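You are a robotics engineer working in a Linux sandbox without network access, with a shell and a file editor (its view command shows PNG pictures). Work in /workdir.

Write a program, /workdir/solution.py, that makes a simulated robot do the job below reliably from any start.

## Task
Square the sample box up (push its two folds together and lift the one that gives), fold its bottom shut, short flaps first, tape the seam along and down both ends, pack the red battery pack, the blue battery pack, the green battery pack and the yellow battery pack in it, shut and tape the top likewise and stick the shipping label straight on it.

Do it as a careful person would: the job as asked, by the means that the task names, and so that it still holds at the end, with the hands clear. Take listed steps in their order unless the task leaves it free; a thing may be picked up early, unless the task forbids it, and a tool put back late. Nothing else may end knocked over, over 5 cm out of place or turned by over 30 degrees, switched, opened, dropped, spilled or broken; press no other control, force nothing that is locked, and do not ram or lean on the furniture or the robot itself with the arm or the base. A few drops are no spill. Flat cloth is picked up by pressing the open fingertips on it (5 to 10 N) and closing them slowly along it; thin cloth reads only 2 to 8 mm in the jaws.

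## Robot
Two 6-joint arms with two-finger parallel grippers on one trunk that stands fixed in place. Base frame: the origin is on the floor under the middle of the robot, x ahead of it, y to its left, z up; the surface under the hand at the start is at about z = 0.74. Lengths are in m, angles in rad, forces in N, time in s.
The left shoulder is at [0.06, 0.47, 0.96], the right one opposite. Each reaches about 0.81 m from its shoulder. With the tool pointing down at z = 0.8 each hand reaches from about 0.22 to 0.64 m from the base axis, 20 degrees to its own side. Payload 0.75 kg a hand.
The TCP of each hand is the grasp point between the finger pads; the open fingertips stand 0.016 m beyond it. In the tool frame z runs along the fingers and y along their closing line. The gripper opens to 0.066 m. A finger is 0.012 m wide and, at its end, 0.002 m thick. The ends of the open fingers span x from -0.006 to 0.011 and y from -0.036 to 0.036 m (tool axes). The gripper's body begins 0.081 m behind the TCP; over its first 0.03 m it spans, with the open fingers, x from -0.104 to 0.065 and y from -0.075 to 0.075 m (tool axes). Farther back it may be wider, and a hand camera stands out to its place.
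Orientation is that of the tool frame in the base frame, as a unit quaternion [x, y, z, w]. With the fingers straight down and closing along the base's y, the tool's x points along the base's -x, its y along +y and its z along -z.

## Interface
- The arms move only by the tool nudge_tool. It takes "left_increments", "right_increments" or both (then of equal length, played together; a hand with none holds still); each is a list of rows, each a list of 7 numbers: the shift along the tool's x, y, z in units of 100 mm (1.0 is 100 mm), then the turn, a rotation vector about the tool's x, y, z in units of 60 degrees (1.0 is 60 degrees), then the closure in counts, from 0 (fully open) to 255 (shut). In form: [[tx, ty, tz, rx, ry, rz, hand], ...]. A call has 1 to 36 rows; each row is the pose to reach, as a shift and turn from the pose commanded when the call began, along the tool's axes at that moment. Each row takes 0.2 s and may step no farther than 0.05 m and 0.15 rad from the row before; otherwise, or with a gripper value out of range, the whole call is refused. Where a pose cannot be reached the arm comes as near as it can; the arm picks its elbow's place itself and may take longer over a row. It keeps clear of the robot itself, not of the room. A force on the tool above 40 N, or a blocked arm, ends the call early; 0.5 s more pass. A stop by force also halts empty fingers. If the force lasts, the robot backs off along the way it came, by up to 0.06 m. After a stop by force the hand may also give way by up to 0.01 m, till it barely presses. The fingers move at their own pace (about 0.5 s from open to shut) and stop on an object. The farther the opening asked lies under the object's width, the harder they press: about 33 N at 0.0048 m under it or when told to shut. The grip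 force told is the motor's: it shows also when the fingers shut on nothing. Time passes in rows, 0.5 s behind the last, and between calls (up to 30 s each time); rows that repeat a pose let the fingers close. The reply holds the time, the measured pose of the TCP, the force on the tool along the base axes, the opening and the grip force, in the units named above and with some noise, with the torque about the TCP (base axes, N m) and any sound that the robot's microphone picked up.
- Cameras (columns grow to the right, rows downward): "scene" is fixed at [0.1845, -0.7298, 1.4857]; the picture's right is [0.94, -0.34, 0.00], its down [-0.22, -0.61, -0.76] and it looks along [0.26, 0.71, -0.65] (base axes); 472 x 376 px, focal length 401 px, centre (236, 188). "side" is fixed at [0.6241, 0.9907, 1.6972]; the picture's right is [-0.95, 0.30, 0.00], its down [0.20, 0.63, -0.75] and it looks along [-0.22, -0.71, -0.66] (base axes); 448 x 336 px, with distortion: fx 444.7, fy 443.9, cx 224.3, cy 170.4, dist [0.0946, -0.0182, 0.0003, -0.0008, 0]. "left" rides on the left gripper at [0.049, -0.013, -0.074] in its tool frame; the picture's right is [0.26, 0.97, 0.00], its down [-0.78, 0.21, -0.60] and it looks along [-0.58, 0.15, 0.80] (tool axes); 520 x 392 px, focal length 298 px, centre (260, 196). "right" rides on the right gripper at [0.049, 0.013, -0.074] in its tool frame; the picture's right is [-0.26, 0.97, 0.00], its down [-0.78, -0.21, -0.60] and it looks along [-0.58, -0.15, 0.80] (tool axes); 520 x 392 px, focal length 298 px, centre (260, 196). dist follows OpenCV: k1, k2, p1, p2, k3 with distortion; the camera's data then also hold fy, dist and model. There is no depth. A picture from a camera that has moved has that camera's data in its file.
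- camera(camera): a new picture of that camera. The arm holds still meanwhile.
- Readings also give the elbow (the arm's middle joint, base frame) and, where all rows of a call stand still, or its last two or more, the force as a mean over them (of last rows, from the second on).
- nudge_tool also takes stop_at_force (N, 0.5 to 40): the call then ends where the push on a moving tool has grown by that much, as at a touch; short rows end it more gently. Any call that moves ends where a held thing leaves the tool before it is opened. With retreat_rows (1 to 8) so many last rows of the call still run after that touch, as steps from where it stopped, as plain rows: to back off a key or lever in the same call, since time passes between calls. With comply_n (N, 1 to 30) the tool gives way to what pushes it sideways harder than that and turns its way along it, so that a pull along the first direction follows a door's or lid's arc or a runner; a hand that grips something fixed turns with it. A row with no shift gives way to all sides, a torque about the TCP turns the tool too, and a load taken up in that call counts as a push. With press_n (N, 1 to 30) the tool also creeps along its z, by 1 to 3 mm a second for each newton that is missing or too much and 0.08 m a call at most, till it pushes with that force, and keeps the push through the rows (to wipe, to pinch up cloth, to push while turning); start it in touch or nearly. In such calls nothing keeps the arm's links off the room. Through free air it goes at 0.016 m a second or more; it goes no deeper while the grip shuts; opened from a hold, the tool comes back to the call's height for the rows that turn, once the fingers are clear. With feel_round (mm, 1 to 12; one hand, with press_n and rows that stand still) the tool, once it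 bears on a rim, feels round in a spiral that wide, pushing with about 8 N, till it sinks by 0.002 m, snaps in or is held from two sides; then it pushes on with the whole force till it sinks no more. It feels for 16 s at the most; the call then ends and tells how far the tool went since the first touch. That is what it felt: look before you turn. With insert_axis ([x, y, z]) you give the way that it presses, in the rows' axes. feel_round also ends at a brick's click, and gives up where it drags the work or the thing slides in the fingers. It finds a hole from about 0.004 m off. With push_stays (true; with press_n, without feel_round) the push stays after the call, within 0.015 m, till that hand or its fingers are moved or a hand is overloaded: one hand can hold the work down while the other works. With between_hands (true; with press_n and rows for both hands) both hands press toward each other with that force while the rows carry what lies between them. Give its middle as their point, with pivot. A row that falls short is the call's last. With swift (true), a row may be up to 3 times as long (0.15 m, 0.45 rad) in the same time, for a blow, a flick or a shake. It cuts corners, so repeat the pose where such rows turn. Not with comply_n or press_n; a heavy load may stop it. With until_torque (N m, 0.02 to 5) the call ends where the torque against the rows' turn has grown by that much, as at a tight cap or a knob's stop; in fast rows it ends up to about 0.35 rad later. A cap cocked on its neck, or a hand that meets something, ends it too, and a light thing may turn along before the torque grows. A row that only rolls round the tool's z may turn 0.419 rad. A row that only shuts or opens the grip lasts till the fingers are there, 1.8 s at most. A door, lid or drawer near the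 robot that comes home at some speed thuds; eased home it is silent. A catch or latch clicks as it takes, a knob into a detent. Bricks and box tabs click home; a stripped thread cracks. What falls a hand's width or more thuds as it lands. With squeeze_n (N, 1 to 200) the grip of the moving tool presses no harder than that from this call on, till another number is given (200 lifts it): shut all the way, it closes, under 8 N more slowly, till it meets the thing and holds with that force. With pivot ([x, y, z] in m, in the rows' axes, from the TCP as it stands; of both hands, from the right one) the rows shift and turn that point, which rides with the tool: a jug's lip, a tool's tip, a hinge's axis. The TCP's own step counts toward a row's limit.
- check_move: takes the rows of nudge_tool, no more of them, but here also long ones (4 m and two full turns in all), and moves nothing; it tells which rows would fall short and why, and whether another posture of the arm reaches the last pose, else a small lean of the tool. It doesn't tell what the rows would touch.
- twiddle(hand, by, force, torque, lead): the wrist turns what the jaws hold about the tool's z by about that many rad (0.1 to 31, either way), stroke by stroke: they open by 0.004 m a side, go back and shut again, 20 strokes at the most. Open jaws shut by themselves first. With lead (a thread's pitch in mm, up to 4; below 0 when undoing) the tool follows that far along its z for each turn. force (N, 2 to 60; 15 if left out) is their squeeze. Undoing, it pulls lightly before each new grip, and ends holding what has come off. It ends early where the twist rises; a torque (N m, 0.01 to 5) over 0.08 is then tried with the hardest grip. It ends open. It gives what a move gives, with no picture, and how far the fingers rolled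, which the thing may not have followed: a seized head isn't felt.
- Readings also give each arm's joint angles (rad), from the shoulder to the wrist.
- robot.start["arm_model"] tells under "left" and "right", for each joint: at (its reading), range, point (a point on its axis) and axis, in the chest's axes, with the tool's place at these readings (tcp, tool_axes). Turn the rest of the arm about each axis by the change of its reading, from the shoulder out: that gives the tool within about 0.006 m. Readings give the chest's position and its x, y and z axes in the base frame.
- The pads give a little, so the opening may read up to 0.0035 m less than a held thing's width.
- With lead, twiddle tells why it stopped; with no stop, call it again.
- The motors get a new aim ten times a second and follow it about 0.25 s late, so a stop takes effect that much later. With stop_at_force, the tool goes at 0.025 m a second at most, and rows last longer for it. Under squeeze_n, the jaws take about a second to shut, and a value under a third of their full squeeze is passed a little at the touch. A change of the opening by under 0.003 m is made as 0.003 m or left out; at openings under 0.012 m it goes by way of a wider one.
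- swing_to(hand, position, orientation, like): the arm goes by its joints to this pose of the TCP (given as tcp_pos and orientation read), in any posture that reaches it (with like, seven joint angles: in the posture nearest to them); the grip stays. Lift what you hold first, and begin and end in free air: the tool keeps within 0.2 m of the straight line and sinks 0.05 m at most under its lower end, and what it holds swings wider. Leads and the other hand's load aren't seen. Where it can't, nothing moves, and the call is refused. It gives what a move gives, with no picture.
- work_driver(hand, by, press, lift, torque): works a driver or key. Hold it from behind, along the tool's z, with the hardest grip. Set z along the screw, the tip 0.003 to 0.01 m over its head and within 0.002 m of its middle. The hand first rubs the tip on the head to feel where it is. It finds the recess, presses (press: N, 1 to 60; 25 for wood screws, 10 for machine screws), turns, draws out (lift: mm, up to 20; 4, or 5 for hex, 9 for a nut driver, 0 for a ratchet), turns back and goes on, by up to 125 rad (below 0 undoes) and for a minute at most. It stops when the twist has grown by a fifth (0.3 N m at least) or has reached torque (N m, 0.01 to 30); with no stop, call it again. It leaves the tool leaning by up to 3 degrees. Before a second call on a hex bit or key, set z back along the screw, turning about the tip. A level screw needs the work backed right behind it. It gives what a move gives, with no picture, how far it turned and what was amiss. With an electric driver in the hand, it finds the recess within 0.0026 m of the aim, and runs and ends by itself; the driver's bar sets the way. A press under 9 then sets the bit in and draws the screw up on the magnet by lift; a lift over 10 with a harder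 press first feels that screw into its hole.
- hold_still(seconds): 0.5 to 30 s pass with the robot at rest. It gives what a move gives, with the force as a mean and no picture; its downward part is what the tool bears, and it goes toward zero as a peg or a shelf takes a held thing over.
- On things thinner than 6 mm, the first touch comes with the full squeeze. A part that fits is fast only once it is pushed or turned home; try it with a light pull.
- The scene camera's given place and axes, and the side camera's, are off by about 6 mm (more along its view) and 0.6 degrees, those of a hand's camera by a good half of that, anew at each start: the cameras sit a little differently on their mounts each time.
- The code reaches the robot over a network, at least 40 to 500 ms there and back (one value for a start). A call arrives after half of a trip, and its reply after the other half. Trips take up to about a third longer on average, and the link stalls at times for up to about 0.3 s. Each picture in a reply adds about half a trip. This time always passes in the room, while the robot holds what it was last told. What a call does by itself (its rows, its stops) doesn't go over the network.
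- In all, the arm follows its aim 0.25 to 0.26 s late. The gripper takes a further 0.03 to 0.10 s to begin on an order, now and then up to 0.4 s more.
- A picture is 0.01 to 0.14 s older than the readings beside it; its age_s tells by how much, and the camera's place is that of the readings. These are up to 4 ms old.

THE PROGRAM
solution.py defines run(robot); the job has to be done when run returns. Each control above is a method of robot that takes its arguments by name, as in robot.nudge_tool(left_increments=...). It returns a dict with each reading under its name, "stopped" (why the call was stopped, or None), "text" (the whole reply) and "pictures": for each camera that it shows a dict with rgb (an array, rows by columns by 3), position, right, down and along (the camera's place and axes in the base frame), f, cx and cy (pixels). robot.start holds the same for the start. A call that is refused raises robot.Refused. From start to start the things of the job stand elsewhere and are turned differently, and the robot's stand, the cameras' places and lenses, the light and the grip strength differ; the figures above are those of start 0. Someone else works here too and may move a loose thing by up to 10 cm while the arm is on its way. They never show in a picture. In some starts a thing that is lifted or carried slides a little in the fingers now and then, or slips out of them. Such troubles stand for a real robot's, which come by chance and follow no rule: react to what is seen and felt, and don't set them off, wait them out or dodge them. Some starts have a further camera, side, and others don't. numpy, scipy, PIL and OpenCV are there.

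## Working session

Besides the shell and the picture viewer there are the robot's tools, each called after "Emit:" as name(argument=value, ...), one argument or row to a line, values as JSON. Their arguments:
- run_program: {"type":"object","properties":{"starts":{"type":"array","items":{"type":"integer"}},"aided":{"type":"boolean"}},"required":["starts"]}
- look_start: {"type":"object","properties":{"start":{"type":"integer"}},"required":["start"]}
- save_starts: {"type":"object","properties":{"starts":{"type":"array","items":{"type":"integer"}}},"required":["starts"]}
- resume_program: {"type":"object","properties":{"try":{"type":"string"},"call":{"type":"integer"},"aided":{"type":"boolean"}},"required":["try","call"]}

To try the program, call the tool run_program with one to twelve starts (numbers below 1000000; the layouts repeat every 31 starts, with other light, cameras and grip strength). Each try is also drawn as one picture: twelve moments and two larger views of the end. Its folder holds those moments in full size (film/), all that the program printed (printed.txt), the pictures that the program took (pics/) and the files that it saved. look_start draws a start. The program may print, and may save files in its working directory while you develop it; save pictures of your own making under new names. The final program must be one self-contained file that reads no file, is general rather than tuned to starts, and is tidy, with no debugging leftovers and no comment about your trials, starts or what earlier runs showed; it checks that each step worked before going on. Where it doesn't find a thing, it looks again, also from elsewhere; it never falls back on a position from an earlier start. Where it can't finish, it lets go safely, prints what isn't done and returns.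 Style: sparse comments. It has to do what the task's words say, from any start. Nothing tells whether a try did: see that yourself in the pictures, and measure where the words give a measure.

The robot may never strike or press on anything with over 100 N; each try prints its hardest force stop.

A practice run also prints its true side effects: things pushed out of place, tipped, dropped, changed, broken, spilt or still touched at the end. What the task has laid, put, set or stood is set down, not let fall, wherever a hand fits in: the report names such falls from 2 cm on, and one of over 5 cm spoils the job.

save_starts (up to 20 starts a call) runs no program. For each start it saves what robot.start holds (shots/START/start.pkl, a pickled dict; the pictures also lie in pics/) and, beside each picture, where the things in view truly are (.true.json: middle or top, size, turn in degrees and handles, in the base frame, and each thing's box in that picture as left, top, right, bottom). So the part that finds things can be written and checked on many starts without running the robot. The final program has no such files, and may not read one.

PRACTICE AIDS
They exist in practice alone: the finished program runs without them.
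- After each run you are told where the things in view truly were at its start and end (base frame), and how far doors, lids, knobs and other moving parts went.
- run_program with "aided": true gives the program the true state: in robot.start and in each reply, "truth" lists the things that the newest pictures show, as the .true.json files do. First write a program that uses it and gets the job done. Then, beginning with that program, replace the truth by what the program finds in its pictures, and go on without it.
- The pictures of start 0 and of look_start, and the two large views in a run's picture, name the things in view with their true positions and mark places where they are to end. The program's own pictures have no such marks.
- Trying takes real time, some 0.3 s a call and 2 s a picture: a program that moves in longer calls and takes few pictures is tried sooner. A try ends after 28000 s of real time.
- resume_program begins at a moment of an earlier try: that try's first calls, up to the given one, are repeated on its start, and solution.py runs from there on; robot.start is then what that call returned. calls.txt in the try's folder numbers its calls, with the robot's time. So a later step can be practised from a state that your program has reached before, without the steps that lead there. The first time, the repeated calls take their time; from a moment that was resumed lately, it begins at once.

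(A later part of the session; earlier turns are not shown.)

```bash
cd /workdir; cat p/d_cal.py; cat p/dev.py
```

```text
# ---------------------------------------------------------------- calibration

class Fingers:
    """The outline of the open fingers, as it shifts with the camera's place on the hand."""
    CORNERS = np.array([[0.017, 0.0506, -0.025], [0.0086, 0.033, 0.0155], [-0.0014, 0.033, 0.0155],
                        [-0.0215, 0.0385, -0.04]])
    SPREAD = np.repeat([0.003, 0.0035], 3)

    def __init__(self, eye):
        self.eye = eye
        both = self.CORNERS, self.CORNERS * [1, -1, 1]
        self.points, self.ways = strokes([(a + (b - a) * 0.08, b + (a - b) * 0.08) for P in both
                                          for a, b in zip(P, P[1:])], 0.002)

    def camera(self, x):
        return pose(self.eye[:3, 3] + x[:3], turn(x[3:], 1) @ self.eye[:3, :3])

    def lines(self, x):
        T = self.eye @ inv(self.camera(x))
        return apply(T, self.points), self.ways @ T[:3, :3].T

    def visible(self, x, points, view):
        return np.ones(len(points), bool)

    def free(self, view):
        mask = np.ones(view.rgb.shape[:2], np.float32)
        for k in (1, -1):
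            C = self.CORNERS * [1, k, 1]
            hull = np.vstack([C[1:3], C[1] + (C[0] - C[1]) * 1.7, C[2] + (C[3] - C[2]) * 1.7, [0.01, 0.045 * k, -0.08]])
            cv2.fillConvexPoly(mask, cv2.convexHull(view.project(hull).round().astype(np.int32)), 0)
        return cv2.erode(mask, np.ones((9, 9)), borderValue=0)


def feature_tracks(views):
    """Features, found in the views as seen from straight above, that several views share."""
    sift, marks, groups = cv2.SIFT_create(1500, contrastThreshold=0.015), [], {}
    grid = ground_map(TABLE + 0.015, 0.001)
    for view in views:
        uv = view.project(grid)
        near = (sample(view.free, uv) > 0.99) & (np.linalg.norm(grid - view.place[:3, 3], axis=-1) < 0.65)
        points, codes = sift.detectAndCompute(sample(cv2.cvtColor(view.rgb, cv2.COLOR_RGB2GRAY), uv),
                                              cv2.erode(near.astype(np.uint8), np.ones((9, 9))))
        spots = grid[0, 0] + np.array([[p.pt[1] - 0.25, p.pt[0] - 0.25, 0] for p in points]).reshape(-1, 3) * 0.001
        marks.append((spots, view.project(spots), np.array([p.angle for p in points]), codes))

    def root(key):
        while groups.setdefault(key, key) != key:
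            key = groups[key]
        return key

    for (i, a), (j, b) in combinations(enumerate(marks), 2):
        if min(len(a[0]), len(b[0])) < 10:
            continue
        close = np.linalg.norm(a[0][:, None] - b[0], axis=-1) < 0.12
        close &= np.abs(wrap(a[2][:, None] - b[2], 360)) < 30
        pairs = np.array([(m[0].queryIdx, m[0].trainIdx)
                          for m in cv2.BFMatcher().knnMatch(a[3], b[3], 2, close.astype(np.uint8))
                          if len(m) == 2 and m[0].distance < min(0.72 * m[1].distance, 250)])
        if len(pairs) < 10:
            continue
        _, good = cv2.findEssentialMat(a[1][pairs[:, 0]], b[1][pairs[:, 1]], views[i].f, tuple(views[i].middle),
                                       cv2.RANSAC, 0.999, 0.8)
        if good is not None and good.sum() >= 9:
            for m, n in pairs[good.ravel() > 0]:
                groups[root((i, m))] = root((j, n))
    tracks = {}
    for key in list(groups):
        tracks.setdefault(root(key), []).append(key)
    tracks = [t for t in tracks.values() if len(t) >= 3 and len({i for i, _ in t}) == len(t)]
    return np.array([(n, i, *marks[i][1][k]) for n, t in enumerate(tracks) for i, k in t]).reshape(-1, 4)


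def calibrate(arms, shots):
    """Fits joint offsets, base errors and camera places to shots, each (hand, posture, view)."""
    spread = np.r_[0.003, 0.01, 0.01, 0.04, 0.02, 0.04, np.repeat([0.005, 0.008], 3), Fingers.SPREAD]
    views = [view for *_, view in shots]
    x, outlines = np.zeros((2, 18)), []
    for k, h in enumerate(HANDS):
        fingers, own = Fingers(arms[h].eye), [v for hand, _, v in shots if hand == h]
        view = View(dict(own[0].picture, rgb=np.mean([v.rgb for v in own], 0)), fingers.eye)
        x[k, 12:] = snap([view], fingers, np.zeros(6), Fingers.SPREAD, (30, 20, 10, 5, 3, 2))[0]
        outlines.append((fingers, view, *view.edges(*fingers.lines(x[k, 12:]), 2)))
        arms[h].free = fingers.free(View(view.picture, fingers.camera(x[k, 12:])))
        for v in own:
            v.free *= arms[h].free

    def adopt(x):
        for h, p, (fingers, *_) in zip(HANDS, x.reshape(2, 18), outlines):
            arm = arms[h]
            arm.offsets, arm.eye = p[:6], fingers.camera(p[12:])
            arm.mount = shift(about(arm.base, turn(p[9:12], 1)), p[6:9])
        for h, q, view in shots:
            view.place = arms[h].tool(q) @ arms[h].eye

    adopt(x)
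    seen = feature_tracks(views)
    if len(seen) < 300:
        raise Trouble('the pictures show too little to calibrate the arms')
    point, shot = seen[:, :2].astype(int).T
    slopes = np.c_[(seen[:, 2:] - views[0].middle) / views[0].f, np.ones(len(seen))]

    def misses(x, weight):
        adopt(x)
        C = np.array([v.place for v in views])[shot]
        ray = unit(np.einsum('nij,nj->ni', C[:, :3, :3], slopes))
        across = (np.eye(3) - ray[:, :, None] * ray[:, None]) * weight[:, None, None]
        A, b = np.zeros((point[-1] + 1, 3, 3)) + 1e-6 * np.eye(3), np.zeros((point[-1] + 1, 3, 1))
        np.add.at(A, point, across)
        np.add.at(b, point, across @ C[:, :3, 3:])
        p = np.einsum('nji,nj->ni', C[:, :3, :3], np.linalg.solve(A, b)[point, :, 0] - C[:, :3, 3])
        return (p[:, :2] / np.maximum(p[:, 2:], 0.1) - slopes[:, :2]) * views[0].f

    def residuals(x, weight):
        rims = [((v.project(fingers.lines(p[12:])[0]) - uv) * n).sum(1) * w
                for p, (fingers, v, uv, n, w) in zip(x.reshape(2, 18), outlines)]
        return np.r_[(misses(x, weight) * np.sqrt(weight)[:, None]).ravel(), rims[0], rims[1], x / np.tile(spread, 2)]

    x, weight = x.ravel(), np.ones(len(seen))
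    for scale in (20, 8, 3, 1.5, 0.8, 0.6, 0.6):
        for _ in range(2):
            error = np.linalg.norm(misses(x, weight), axis=1)
            weight = 1 / (1 + (error / scale) ** 2) ** 2 / max(1, scale) + 1e-4
        x = least_squares(residuals, x, x_scale=np.tile(spread, 2), max_nfev=3, args=(weight,)).x
    adopt(x)


# ================= dev harness
import pickle, time, traceback, copy, io, sys
np.set_printoptions(suppress=True, linewidth=200, precision=4)
LOG = []; FINDS = []; CFG = dict(resume=None, stop=99, fix=True, snaps=True)
class Spy:
    def __init__(self, robot):
        self.r = robot; self.start = robot.start; self.Refused = robot.Refused; self.n = 0; self.truth = []; self.rig=None; self.gauge=np.eye(4)
    def __getattr__(self, name):
        if name.startswith('__'): raise AttributeError(name)
        def call(**k):
            r = getattr(self.r, name)(**k); self.n += 1
            if name=='camera' and r.get('truth'): self.truth += [dict(t,n=self.n) for t in r['truth']]
            g=self.rig; f=sys._getframe(1); where=[]
            while f and f.f_code.co_name not in ('main','attempt'): where.append('%s:%d'%(f.f_code.co_name,f.f_lineno)); f=f.f_back
            LOG.append(dict(n=self.n, call=name, args=k, where=where[::-1], reply={a:b for a,b in r.items() if a not in('text','pictures')}, **({} if g is None else dict(goal={h:g.goal[h].copy() for h in HANDS}, push=dict(g.push)))))
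            if name!='camera':
                extra=[l for l in r['text'].split('\n') if not l.startswith(('time','left','right','chest','stops so far','heard: rip'))]
                if extra: print('   [%d]'%self.n, where[::-1][:2], ' | '.join(extra)[:200])
            return r
        return call
def true_state(T, name, model, x, gauge):
    """parameters from the truth, in the calibrated frame"""
    x=np.array(x,float); P=lambda p: apply(gauge,p); dy=plan(gauge)[2]
    if name!='box':
        tn={'gun':'red tape gun','label':'shipping label'}.get(name,'battery pack'); c=[t for t in T if t['name']==tn]
        if not c: return None
        n=max(t['n'] for t in c) if tn!='battery pack' else 0
        t=min([t for t in c if t['n']>=n],key=lambda t:np.linalg.norm(P(t['centre'])-model.place(x)[:3,3])); x[:2]=P(t['centre'])[:2]
        yaw=rad(t['yaw']+(90 if name=='label' else 0))+dy; x[2]+=wrap(yaw-x[2],2*np.pi if name=='gun' else np.pi)
        x[3]=t['centre'][2]-TABLE-(0.029 if name=='gun' else model.height-model.half[2]); return x
    D={t['name'][11:]:t for t in T if t['name'].startswith('sample box')}
    def pts(x,flip):
        Bk=model.blocks(x); out={}
        for k,n in enumerate(np.array(['back','front','right','left'])[flip[0]]):
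            W,half=Bk[3*k]; out['' if n=='front' else n+' wall']=('centre',W[:3,3],None)
            for j,(e,en) in enumerate(zip((1,-1),flip[1])): out['%s %s flap'%(n,en)]=('pivot',apply(W,[0,0,e*half[2]]),5+k if j==0 else None)
        return out
    best=None
    for flip in product(([0,1,2,3],[1,0,3,2],[1,0,2,3],[0,1,3,2]),(['bottom','top'],['top','bottom'])):
        ks=[k for k in pts(x,flip) if k in D]
        if len(ks)<3: return None
        def res(p):
            o=pts(np.r_[p,x[5:]],flip); return np.r_[np.concatenate([o[k][1]-P(D[k][o[k][0]]) for k in ks]),(p-x[:5])*[0,0,1e-3,0,1e-3]]
        r=least_squares(res,x[:5],max_nfev=8)
        if abs(r.x[2]-x[2])<0.8 and (best is None or r.cost<best[0].cost): best=r,flip,ks
    if best is None: return None
    r,flip,ks=best; x[:5]=r.x; o=pts(x,flip)
    for k in range(5,9): x[k]=np.nan
    for k in ks:
        if o[k][2]: x[o[k][2]]=rad(D[k]['now'])
    if np.abs(r.fun).max()>0.004: print('      truth fits badly %.3f'%np.abs(r.fun).max())
    return x
def packv(views): return [(cv2.imencode('.png',v.rgb)[1],v.f,v.middle,v.place,np.packbits(v.free>0.5)) for v in views]
def fmt(x): return ' '.join('%.1f'%v for v in np.r_[x[:2]*1000,np.degrees(x[2]),x[3]*1000,np.degrees(x[4:])])
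_find=Bench.find
def find(self,name,*guesses,hands=HANDS):
    spy=self.rig.robot; n0=spy.n; gs=guesses or [(self.model[name],self.at[name])]; seen=[]
    def watch(*a):
        v=Bench.watch(self,*a); seen.append(v); return v
    self.watch=watch; k=None
    try: k=_find(self,name,*guesses,hands=hands)
    finally:
        del self.watch
        T=[t for t in spy.truth if t['n']>n0]; model,x=(self.model[name],self.at[name]) if k is not None else gs[0]
        tx=true_state(T,name,model,x,spy.gauge) if T else None
        FINDS.append(dict(n=spy.n,name=name,guesses=gs,views=[packv(v) for v in seen],k=k,x=x,true=tx,T=T))
        sc=snap(seen[-1],model,x,model.spread,(2,))[1] if seen else 0
        print('  [%d] %s k=%s looks=%d share %.2f at %s'%(spy.n,name,k,len(seen),sc,fmt(x)), '' if tx is None else '| err '+fmt(x-tx))
    if CFG['fix'] and tx is not None:
        tx=np.where(np.isnan(tx),x,tx); e=np.abs(x-tx)
        if e[:2].max()>0.005 or e[2]>0.04 or (e[4:]>0.15).any(): print('      FIXED'); self.note(name,model,tx)
    return k
Bench.find=find
_unmoved=Bench.unmoved
def unmoved(self,name,h):
    rig=self.rig; shoot=rig.shoot; got=[]
    rig.shoot=lambda h: got.append(shoot(h)) or got[-1]
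    try: ok=_unmoved(self,name,h)
    finally: del rig.shoot
    m,b=self.model[name],self.at[name]; x,sh=snap([got[0][0]],m,b,m.spread*0.3,(12,8,5,3,3))
    FINDS.append(dict(n=rig.robot.n,name=name,guesses=[(m,b)],views=[packv([got[0][0]])],k='near',x=x,true=None))
    print('  [%d] near %s %s share %.2f moved %s'%(rig.robot.n,name,ok,sh,fmt((x-b)[:4])))
    return ok
Bench.unmoved=unmoved
_measure=Job.measure_gun
def measure_gun(self):
    rig=self.rig; shoot=rig.shoot; got=[]; H=self.gun; n0=rig.robot.n
    rig.shoot=lambda h: got.append(shoot(h)) or got[-1]
    try: _measure(self)
    finally: del rig.shoot
    D=inv(H)@self.gun; s='  [%d] in hand: roller %s turn %s'%(rig.robot.n,((apply(D,Gun.ROLLER)-Gun.ROLLER)*1000).round(1),np.degrees(rotvec(D[:3,:3])).round(1))
    if rig.robot.truth:
        rig.robot.camera(camera='side' if 'side' in CFG['cams'] else 'scene')
        for t in [t for t in rig.robot.truth if t['n']>n0 and t['name']=='red tape gun'][-1:]:
            G=inv(rig.now('right')@self.gun)@rig.robot.gauge; s+=' true: centre %s handle %s'%(((apply(G,t['centre'])-[0,0,0.029])*1000).round(),((apply(G,t['handles'][0])-[-0.094,-0.0175,0.029])*1000).round())
    FINDS.append(dict(n=rig.robot.n,name='held',H=H,H2=self.gun,views=[packv([got[0][0]])],k='held')); print(s)
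Job.measure_gun=measure_gun
_scan=Bench.scan
def scan(self):
    shots=_scan(self); self.rig.robot.shots=shots; return shots
Bench.scan=scan
def after_survey(job,spy):
    b=job.bench; P=[];Q=[]
    for name in PACKS+('gun','label'):
        tx=true_state(spy.truth,name,b.model[name],b.at[name],np.eye(4))
        if tx is not None and np.linalg.norm((tx-b.at[name])[:2])<0.02: P.append(tx[:2]); Q.append(b.at[name][:2])
    if P:
        P=np.c_[P,np.full(len(P),TABLE)]; Q=np.c_[Q,np.full(len(Q),TABLE)]
        r=least_squares(lambda p:(apply(flat(*p,0),P)-Q).ravel(),np.zeros(3),loss='soft_l1',f_scale=0.001); spy.gauge=flat(*r.x,0); print('  gauge',((apply(spy.gauge,[.4,0,0])-[.4,0,0])*1000).round(1),'%.2f'%np.degrees(r.x[2]))
    V=[v for *_,v in spy.shots]
    for name in b.at:
        m=b.model[name]; tx=true_state(spy.truth,name,m,b.at[name],spy.gauge) if spy.truth else None
        print('  %s share %.2f at %s'%(name,snap(V,m,b.at[name],m.spread,(2,))[1],fmt(b.at[name][:4])),'' if tx is None else '| err '+fmt((b.at[name]-tx)[:4]))
    pickle.dump(([(h,q) for h,q,_ in spy.shots],packv(V),job.rig.lens,spy.truth,spy.gauge),open('survey.pkl','wb'))
def checkpoint(job,spy,k):
    job.rig.robot=None; views=job.bench.__dict__.pop('views',None); last=job.rig.last; job.rig.last={a:b for a,b in last.items() if a!='pictures'}
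    class P(pickle.Pickler):
        def persistent_id(self,o): return o.__name__ if isinstance(o,type) and globals().get(o.__name__) is o and o.__module__==Job.__module__ else None
    P(open('ck%02d.pkl'%k,'wb')).dump((job,spy.n,spy.gauge,CFG['cams'])); job.rig.robot=spy; job.bench.views=views
    return P
class U(pickle.Unpickler):
    def persistent_load(self,name): return globals()[name]
class PP(pickle.Pickler):
    def persistent_id(self,o): return o.__name__ if isinstance(o,type) and globals().get(o.__name__) is o and o.__module__==Job.__module__ else None
def main(robot):
    spy=Spy(robot); first=0
    if CFG['resume']:
        run_,first=CFG['resume']; job,spy.n,spy.gauge,CFG['cams']=U(open('/workdir/runs/%s/ck%02d.pkl'%(run_,first),'rb')).load(); job.rig.robot=spy
    else: job=Job(spy); CFG['cams']=list(robot.start['pictures'])
    spy.rig=job.rig
    for k,(text,action,*args) in list(enumerate(job.steps()))[first:CFG['stop']]:
        print('== %d %s [%d] t=%.0f'%(k,text,spy.n,job.rig.last['time'])); checkpoint(job,spy,k)
        try: job.attempt(action,*args)
        finally:
            if CFG['snaps'] and k:
                c='side' if 'side' in CFG['cams'] else 'scene'; cv2.imwrite('s%02d.png'%k,spy.camera(camera=c)['pictures'][c]['rgb'][...,::-1])
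        if k==0: after_survey(job,spy)
    checkpoint(job,spy,k+1)
    for h in HANDS: job.rig.park(h)
    print('DONE t=%.0f'%job.rig.last['time'])
def run(robot):
    try: main(robot)
    except Exception: print(traceback.format_exc(limit=-4))
    finally: PP(open('log.pkl','wb')).dump((LOG,FINDS))
```

```bash
cd /workdir; sed -n 1,440p p/e_job.py
```

```text
# ---------------------------------------------------------------- the job

PACKS = 'red', 'blue', 'green', 'yellow'
FLAT_STATION = np.array([0.375, -0.125, rad(-90)])
FOLD_STATION = np.array([0.365, -0.045, rad(90)])
TAPE_STATION = np.array([0.362, -0.04, 0])
PACK_STATION = np.array([0.365, -0.015, rad(2)])
WORK_AREA = flat(0.36, -0.14, 0), (0.15, 0.235, 1)
OPEN_BOX = flat(*PACK_STATION), (0.114, 0.127, 1)
HALF_LENGTH, HALF_WIDTH = Carton.LONG + Carton.BOARD, Carton.WIDE + Carton.BOARD
SURVEY = {'left': [[-0.43, 0.46, 1.76, 1.05, 1.83, 0.33], [0.18, -0.12, 2.21, 1.17, 0.63, 0.8],
                   [-0.18, 0.9, 0.92, 1.21, 1.79, 1.51], [0.31, 0.81, 0.83, 1.1, 1.19, 1.62],
                   [1.19, 0.75, 0.73, -0.37, 1.66, 2.35], [1.32, 0.36, 1.27, -0.22, 1.68, 1.35],
                   [0.98, -0.1, 2.42, -1.92, 0.52, -0.39], [1.35, -0.42, 2.39, -1.03, 0.76, -1.27],
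                   [1.3, 0.96, 0.66, -1.1, 1.85, -1.86], [0.21, 0.39, 1.34, 0.43, 1.64, -1.08],
                   [0.82, 0.19, 1.59, -0.26, 1.78, -0.61]],
          'right': [[0.54, -0.13, 2.4, 1.71, 0.45, -0.16], [0.04, 0.83, 0.81, 1.1, 1.87, 0.85],
                    [0.13, -0.11, 2.15, 0.74, 0.37, 2.58], [1.29, 0.08, 2.03, -0.75, 0.35, 2.57],
                    [0.34, 0.98, 0.52, 0.77, 1.58, 2.57], [1.33, 0.7, 0.57, -0.18, 1.93, 1.05],
                    [1.07, -0.03, 2.41, -1.97, 0.47, -0.27], [1.17, 0.98, 0.53, -0.93, 1.8, -1.09],
                    [0.99, 0.46, 1.28, -0.41, 1.92, -1.16], [0.27, 0.87, 0.76, 0.77, 1.8, -0.22],
                    [-0.09, 0.01, 1.77, 0.11, 1.45, 0.69]]}


def up(T, height):
    return shift(T, Z * height)


def dots(half, spacing=0.02):
    """Points spread over a level rectangle."""
    return np.array(list(product(*[np.linspace(-w, w, int(2 * w / spacing) + 2) for w in half[:2]], [0])))


class Bench:
    """Where the things on the table are, as last seen."""

    def __init__(self, rig):
        self.rig, self.model, self.at = rig, {}, {}

    def note(self, name, model, x):
        self.model[name], self.at[name] = model, np.array(x, float)
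        self.rig.blocks[name] = model.bulk(self.at[name])

    def place(self, name):
        return self.model[name].place(self.at[name])

    def scan(self):
        rig, shots = self.rig, []
        for h in HANDS:
            rig.park(h)
        for h in HANDS:
            for q in np.array(SURVEY[h]):
                if rig.room(h, q)[0] > 0:
                    rig.go(h, q)
                    view, q = rig.shoot(h)
                    shots.append((h, q, view))
            rig.park(h)
        return shots

    def survey(self):
        rig, shots = self.rig, self.scan()
        calibrate(rig.arm, shots)
        views = [view for *_, view in shots]
        things = {'box': (FlatCarton(), np.r_[FLAT_STATION, FlatCarton.REST]), 'gun': (Gun(), [0.45, -0.55, 0, 0]),
                  'label': (Label(), [0.6, 0.1, 0, 0]), **{name: (Pack(name), [0.45, 0.1, 0, 0]) for name in PACKS}}
        fits = {name: model.fit(views, np.array(x, float), 0.45) for name, (model, x) in things.items()}
        heights = [snap(views, things[name][0], x, np.r_[0.01, 0.01, 0.1, 0.02, [0.002] * (len(x) - 4)],
                        (10, 7, 5, 3, 2, 2))[0][[0, 1, 3]] for name, (x, _) in fits.items()]
        self.level(np.array(heights), views)
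        for name, (x, _) in fits.items():
            self.note(name, things[name][0], things[name][0].refine(views, x * (np.arange(len(x)) != 3))[0])
        grid, wood, seen = top_view(views, 'brown', TABLE, 0.005)
        bare = (wood > 0.6) & seen
        for name in ('box',) + PACKS:
            bare |= outside(rig.blocks[name][0], grid) < 0.012
        self.bare = cv2.distanceTransform(cv2.morphologyEx(bare.astype(np.uint8), cv2.MORPH_CLOSE, np.ones((3, 3))),
                                          cv2.DIST_L2, 5) * 0.005
        rig.floor = 0.79

    def level(self, heights, views):
        """Corrects the calibration so that the things lie on a level table at its height."""
        A = np.c_[np.ones(len(heights)), heights[:, 0] - 0.45, heights[:, 1]]
        z, sx, sy = least_squares(lambda p: np.r_[(A @ p - heights[:, 2]) / 0.001, p / [0.02, 0.015, 0.015]],
                                  np.zeros(3), loss='soft_l1').x
        M = inv(up(about(np.array([0.45, 0, TABLE]), turn([sy, -sx, 0], 1)), z))
        for arm in self.rig.arm.values():
            arm.mount = M @ arm.mount
        for view in views:
            view.place = M @ view.place

    def find(self, name, *guesses, hands=HANDS):
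        """Looks at a thing, from new places if need be; guesses are (model, parameters). Tells which one holds."""
        guesses = [(model, np.array(x, float)) for model, x in guesses or [(self.model[name], self.at[name])]]
        self.rig.blocks[name] = [block for model, x in guesses for block in model.bulk(x)]
        for attempt in range(3):
            views = self.watch(*guesses[0], hands, attempt) if attempt < 2 else [view for *_, view in self.scan()]
            for span in (0.01, 0.14 if attempt < 2 else 0.6):
                fits = [model.fit(views, x, span) for model, x in guesses]
                k = int(np.argmax([score for _, score in fits]))
                if fits[k][1] > guesses[k][0].enough:
                    self.note(name, guesses[k][0], fits[k][0])
                    self.views = views
                    return k
        raise Trouble('the %s is not to be seen' % name)

    def watch(self, model, x, hands, attempt):
        """A view for each of the hands from its side, by the other hand if it cannot get there."""
        target, far, views = model.place(x)[:3, 3], (0.24 if isinstance(model, Slab) else 0.33) + 0.04 * attempt, []
        for h in hands:
            way = lean([1 - 1.3 * attempt, -SIDE[h] * 1.2, 0], 35) if len(hands) > 1 or attempt else None
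            try:
                views.append(self.rig.look(h, target, way, far))
            except Trouble:
                self.rig.park(h)
                views.append(self.rig.look(OTHER[h], target, way, far))
        return views

    def unmoved(self, name, h):
        """A last look from just over the thing."""
        view = self.rig.shoot(h)[0]
        model, before = self.model[name], self.at[name]
        x, share = snap([view], model, before, model.spread * 0.3, (12, 8, 5, 3, 3))
        return share > 0.3 and np.linalg.norm(x[:2] - before[:2]) < 0.005

    def room(self, points, skip=(), blocks=()):
        """How far points on the table are from the things."""
        blocks = list(blocks) + [block for name in self.model if name not in skip for block in self.rig.blocks[name]]
        return np.min([np.min([outside(block, points + Z * z) for z in (0.01, 0.075)], 0) for block in blocks], 0)

    def bareness(self, points):
        """How far points on the table are from its edges and from the things that are no part of the job."""
        return sample(self.bare, ((points - ground_map(TABLE, 0.005)[0, 0]) / 0.005)[..., 1::-1])


class Job:
    def __init__(self, robot):
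        self.rig = Rig(robot)
        self.bench = Bench(self.rig)
        self.holding, self.packed = {}, []

    def attempt(self, action, *args):
        for last in (False, False, True):
            try:
                return action(*args)
            except Trouble as trouble:
                print('trouble:', trouble)
                self.recover()
                if last:
                    raise

    def recover(self):
        """Sets down what is held and lifts the hands clear."""
        rig = self.rig
        for h in HANDS:
            rig.arm[h].point = TIP
            try:
                if h in self.holding:
                    self.holding.pop(h)()
                q = rig.goal[h]
                for rise in (0.12, 0.06, 0.02):
                    lifted = rig.arm[h].moved(q, rise * unit(Z - 0.5 * rig.aim(h)[:3, 2] * [1, 1, 0]))
                    if rig.arm[h].margin(lifted) > 0:
                        rig.sweep(h, lifted, step=0.015)
                        break
            except Trouble as trouble:
                print('trouble:', trouble)
        for h in HANDS:
            rig.park(h)

    # ------------------------------------------------------------ packs

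    def nearer(self, point):
        return min(HANDS, key=lambda h: np.linalg.norm(point - self.rig.arm[h].base))

    def find_pack(self, name):
        self.bench.find(name, hands=[self.nearer(self.bench.place(name)[:3, 3])])

    def grips(self, name, pitches):
        """Tool poses relative to the pack, and their costs."""
        P = self.bench.place(name)
        for pitch, k, along in product(pitches, (1, -1), (0, -0.015, 0.015)):
            tips = apply(P, [[along + x, y, -0.01] for x in (-0.008, 0.008) for y in (-0.038, 0.038)])
            crowding = max(0, 0.006 - self.bench.room(tips, [name]).min())
            yield tip([along, 0, -0.005], lean(X, pitch), k * Y), abs(pitch) / 40 + 25 * abs(along) + 150 * crowding

    def upright_reach(self, points, h):
        return np.linalg.norm((points - self.rig.arm[h].base)[..., :2], axis=-1) < 0.57

    def free_spots(self, name, h):
        """Costs, poses and heights for a pack out of the way of the work and in easy reach."""
        bench, here = self.bench, self.at(name)
        spots = np.array(list(product(np.arange(0.23, 0.62, 0.01), np.arange(-0.4, 0.45, 0.01), np.arange(6) * np.pi / 6)))
        spots = spots[self.upright_reach(spots * [1, 1, 0], h) & (outside(OPEN_BOX, spots * [1, 1, 0]) > 0.09)]
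        body, fingers = (local @ turn(Z, spots[:, 2]).transpose(0, 2, 1) + (spots * [1, 1, 0] + Z * TABLE)[:, None]
                         for local in (dots(bench.model[name].half), dots((0.008, 0.04), 1)))
        room = np.min([bench.room(body, [name], [WORK_AREA]).min(1), bench.bareness(body).min(1) - 0.003,
                       bench.room(fingers, [name]).min(1), bench.bareness(fingers).min(1)], 0)
        cost = np.linalg.norm(spots[:, :2] - here[:2], axis=1) + 0.01 * np.abs(wrap(spots[:, 2] - here[2], np.pi))
        cost += 6 * np.maximum(0, 0.015 - room)
        found = [(cost[k], spots[k], Pack.THICK) for k in np.argsort(cost) if room[k] > 0.003][:24:6]
        for base in PACKS[PACKS.index(name) + 1:]:
            x, height = self.at(base), bench.model[base].height + Pack.THICK
            if not self.in_the_way(base) and self.upright_reach(x * [1, 1, 0], h) and not self.covered(base):
                found.append((0.1 + 10 * height + 3 * max(0, 0.2 - x[1]), x, height))
        return found

    def covered(self, name):
        return any(self.bench.model[other].height > self.bench.model[name].height
                   and np.linalg.norm(self.at(other)[:2] - self.at(name)[:2]) < 0.03 for other in PACKS)

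    def at(self, name):
        return self.bench.at[name][:3]

    def in_the_way(self, name):
        P = self.bench.place(name)
        return outside(WORK_AREA, apply(P, dots(self.bench.model[name].half))).min() < 0 or outside(OPEN_BOX, P[:3, 3]) < 0.08

    def easiest(self, options, skip=()):
        """Of options (hand, path, cost, ...): the one that is easiest to do, and its first posture."""
        found = []
        for h in HANDS:
            own = [option for option in options if option[0] == h]
            try:
                k, q, cost = self.rig.choose(h, [option[1] for option in own], [option[2] for option in own],
                                             (*skip, OTHER[h]))
                found.append((cost, own[k], q))
            except Trouble:
                pass
        return min(found, key=lambda e: e[0])[1:] if found else (None, None)

    def approach(self, name, option, q):
        """Brings the hand to the second pose of its path and checks that the thing is still there."""
        rig, (h, path, *_) = self.rig, option
        rig.park(OTHER[h])
        rig.go(h, q, OPEN)
        rig.follow({h: path[1]})
        rig.settle(h)
        if self.bench.unmoved(name, h):
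            return True
        rig.follow({h: path[0]})
        return False

    def carry(self, name, option, q):
        """Takes a pack along a path: over, near, grip, ..., near, down. Tells whether it was there to be taken."""
        rig, (h, path, _, model, x) = self.rig, option
        if not self.approach(name, option, q):
            return False
        rig.follow({h: path[2]}, step=0.01)
        rig.settle(h, tries=1, near=0.002)
        rig.jaws(h, SHUT)
        try:
            if not 0.044 < rig.width[h] < 0.056:
                raise Trouble('the %s pack is not in the fingers' % name)
            rig.arm[h].carry([[k * 0.035, 0, 0.01, 0.032] for k in (-1, 0, 1)], 1.8)
            for T in path[3:-1]:
                rig.follow({h: T})
                if rig.width[h] < 0.04:
                    raise Trouble('the %s pack slipped out' % name)
            rig.settle(h)
            rig.follow({h: up(path[-1], -0.002)}, step=0.004, rest=1)
            self.bench.note(name, model, np.r_[x, 0])
        finally:
            rig.arm[h].carry()
            rig.jaws(h, OPEN)
        rig.follow({h: path[-2:-4:-1]})
        return True

    def set_aside(self, name):
        P, options = self.bench.place(name), []
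        level = TABLE + 0.03 + max(self.bench.model[other].height for other in PACKS if other not in self.packed)
        grips = list(self.grips(name, (0, -12, 12, -25, 25, -40, 40)))
        for h in HANDS:
            for cost, x, height in self.free_spots(name, h):
                x = np.r_[x[:2], self.at(name)[2] + wrap(x[2] - self.at(name)[2], np.pi)]
                D = flat(*x, TABLE + height - Pack.THICK / 2)
                if self.bench.room(np.linspace(P[:3, 3], D[:3, 3], 9) * [1, 1, 0] + Z * TABLE, ('box', 'gun') + PACKS).min() < 0.04:
                    cost += 1
                for L, more in grips:
                    A, E = P @ L, D @ L
                    high = [up(T, level - S[2, 3]) for T, S in ((A, P), (E, D))]
                    options.append((h, [up(A, 0.08), up(A, 0.035), A, *high, up(E, 0.008), E], 4 * cost + more,
                                    Pack(name, height), x))
        option, q = self.easiest(options, [name])
        if option:
            return self.carry(name, option, q)
        goals = sorted((spot for h in HANDS for spot in self.free_spots(name, h) if spot[2] < 0.03), key=lambda e: e[0])
        if not goals:
            raise Trouble('there is no room for the %s pack' % name)
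        return self.drag(name, [goals[0][1]], np.pi)

    def tidy(self, needed):
        """Sets packs aside, the last to be packed first, so that they can lie on one another if room is short."""
        for _ in range(12):
            names = [name for name in PACKS[::-1] if needed(name) and not self.covered(name)]
            if not names:
                return
            name = next((name for name in names if any(self.free_spots(name, h) for h in HANDS)), None)
            if name is None:
                raise Trouble('there is no room for the packs')
            self.find_pack(name)
            if needed(name) and self.set_aside(name):
                self.find_pack(name)
        raise Trouble('the packs cannot be set aside')

    def far_off(self, name):
        x = self.at(name) * [1, 1, 0]
        return min(np.linalg.norm((x - arm.base)[:2]) for arm in self.rig.arm.values()) > 0.585

    def pack(self, name):
        """The packs go crosswise in one stack, between the short flaps."""
        bench = self.bench
        self.find_box()
        top, a, b = self.rim()
        model = Pack(name, Carton.BOARD + Pack.THICK * (len(self.packed) + 1))
        x = np.r_[top[:2], np.arctan2(b[1], b[0])]
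        for _ in range(4):
            self.find_pack(name)
            options = []
            for h, (L, cost) in product(HANDS, self.grips(name, [0])):
                A = bench.place(name) @ L
                D = tip(np.r_[top[:2], TABLE + model.height - 0.015], -Z, SIDE[h] * a)
                over = [up(shift(D, b * SIDE[h] * y), z - D[2, 3]) for y, z in ((0.07, 0.935), (0, 0.875))]
                out = up(shift(A, (self.rig.arm[h].base - A[:3, 3]) * [0.08, 0.08, 0]), 0.925 - A[2, 3])
                options.append((h, [up(A, 0.08), up(A, 0.035), A, up(A, 0.05), out, *over, up(D, 0.008), D], cost, model, x))
            option, q = self.easiest(options, [name, *self.packed])
            if not option:
                self.set_aside(name)
            elif self.carry(name, option, q):
                self.rig.follow({option[0]: option[1][5]})
                bench.find(name, hands=[option[0]])
                if np.linalg.norm(self.at(name)[:2] - top[:2]) > 0.05:
                    bench.note(name, Pack(name), bench.at[name])
                    raise Trouble('the %s pack is not in the box' % name)
                self.packed.append(name)
                return
        raise Trouble('the %s pack cannot be packed' % name)

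    def drag(self, name, stations, period=2 * np.pi):
        """Slides a flat thing by pressing the open fingertips on it."""
        rig, here = self.rig, self.at(name)
        height = TABLE + self.bench.model[name].height
        stations = [here] + [np.r_[x[:2], here[2] + wrap(x[2] - here[2], period)] for x in stations]
        options = []
        for h, tilt, k in product(HANDS, (0, -18, 18, -35, 35), (1, -1)):
            way = [flat(*x, height) @ tip([0, 0, 0], lean(Y, tilt), k * X) for x in stations]
            options.append((h, [up(way[0], 0.08), up(way[0], 0.035), *way, up(way[-1], 0.07)], abs(tilt) / 25))
        option, q = self.easiest(options, [name])
        if not option:
            raise Trouble('the %s is out of reach' % name)
        if not self.approach(name, option, q):
            return False
        h, path, _ = option
        rig.follow({h: [path[2], (path[2], -7 * Z)]}, step=0.006)
        for A, B in zip(path[2:], path[3:-1]):
            force = 3 * unit(B[:3, 3] - A[:3, 3] + 1e-9) - 7 * Z
            rig.follow({h: [(A, force), (B, force)]}, step=0.01, swing=0.05)
        rig.follow({h: path[-2:]}, step=0.012)
        self.bench.note(name, self.bench.model[name], np.r_[stations[-1], self.bench.at[name][3:]])
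        return True

    # ------------------------------------------------------------ the box

    def find_box(self, *guesses):
        return self.bench.find('box', *guesses)

    def flaps(self):
        return np.degrees(self.bench.at['box'][5:])

    def expect(self, long=None, short=None):
        x = self.bench.at['box'].copy()
        for k, angle in ((5, long), (7, short)):
            if angle is not None:
                x[k:k + 2] = rad(angle)
        return self.bench.model['box'], x

    def rim(self):
        """The middle of the upright box at the height of the long flaps' hinges, its length and its width axis."""
        B = self.bench.place('box')
        return B[:3, 3] + Z * Carton.RIM, B[:3, 0], B[:3, 1]

    def bring_box(self):
        goal = FLAT_STATION + Y * np.clip(self.at('gun')[1] + 0.46, -0.04, 0)
        for _ in range(6):
            self.find_box()
            here = self.at('box')
            if (np.abs(here - goal) < [0.012, 0.015, 0.06]).all():
                return
            ways = [[here + (goal - here) * share, goal]
                    for share in ([0.5, 0.5, 0.5], [0.9, 0.1, 0.9], [0.1, 0.9, 0.1], [0.9, 0.1, 0.1], [0.3, 0.3, 0.9])]

            def room(way):
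                poses = [flat(*x) for a, b in zip([here] + way, way) for x in np.linspace(a, b, 7)[1:]]
                points = np.vstack([apply(T, dots((0.187, 0.121), 0.03)) for T in poses])
                return min(0.02, self.bench.room(points, ['box']).min())

            self.drag('box', max(ways, key=room))
        raise Trouble('the flat box does not come to its place')

    def both(self, paths, grip, skip=('box',)):
        """Brings both hands to the starts of their paths, each given as a list of choices; tells which were taken."""
        rig, taken = self.rig, {}
        for h in HANDS:
            taken[h], q, _ = rig.choose(h, paths[h], None, (*skip, OTHER[h]))
            if rig.room(h, q)[0] < rig.room(h, q, skip=[OTHER[h]])[0] < 0.03 or h == HANDS[0] and rig.room(h, q)[0] < 0.03:
                rig.park(OTHER[h])
            rig.go(h, q, grip[h] if isinstance(grip, dict) else grip)
        return taken

    def square(self):
        """The left hand stops one fold; the right pushes the other up, then bends the box past square."""
        rig, bench = self.rig, self.bench
        if bench.at['box'][4] > rad(45):
            self.bring_box()
        x = bench.at['box']
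        s = turn(Z, x[2]) @ X
        c = np.r_[x[:2], TABLE] - s * Carton.WIDE * np.sin(x[4])

        def stop(d, z):
            return tip(c + s * (d - Carton.LONG) + Z * z, lean(s, 35), -s, TIP - 0.001 * Y)

        def fold(angle):
            return c + s * (Carton.LONG + 0.15 * np.cos(rad(angle))) + Z * (Carton.BOARD + 0.15 * np.sin(rad(angle)))

        def prod(p):
            return tip(p, lean(-s, 20), -s, TIP - 0.033 * Y)

        def pushed(angle, force):
            return prod(fold(angle)), force * unit(c - Carton.LONG * s + Z * Carton.BOARD - fold(angle))

        def roof(angle, lift=0.0):
            return tip(fold(angle) - s * 0.063 + Z * (Carton.BOARD + lift), lean(-s, 7), -s, TIP + 0.033 * Y)

        if x[4] > rad(45):
            edge = fold(2) - Z * 0.0005
            self.both({'left': [[stop(-0.005, 0.08), stop(0, 0)]],
                       'right': [[prod(edge + s * 0.01 + Z * 0.07), prod(edge), roof(90), roof(140)]]},
                      {'left': SHUT, 'right': OPEN})
            rig.follow({'left': stop(-0.005, 0.008), 'right': prod(edge + s * 0.01 + Z * 0.004)}, step=0.01)
```

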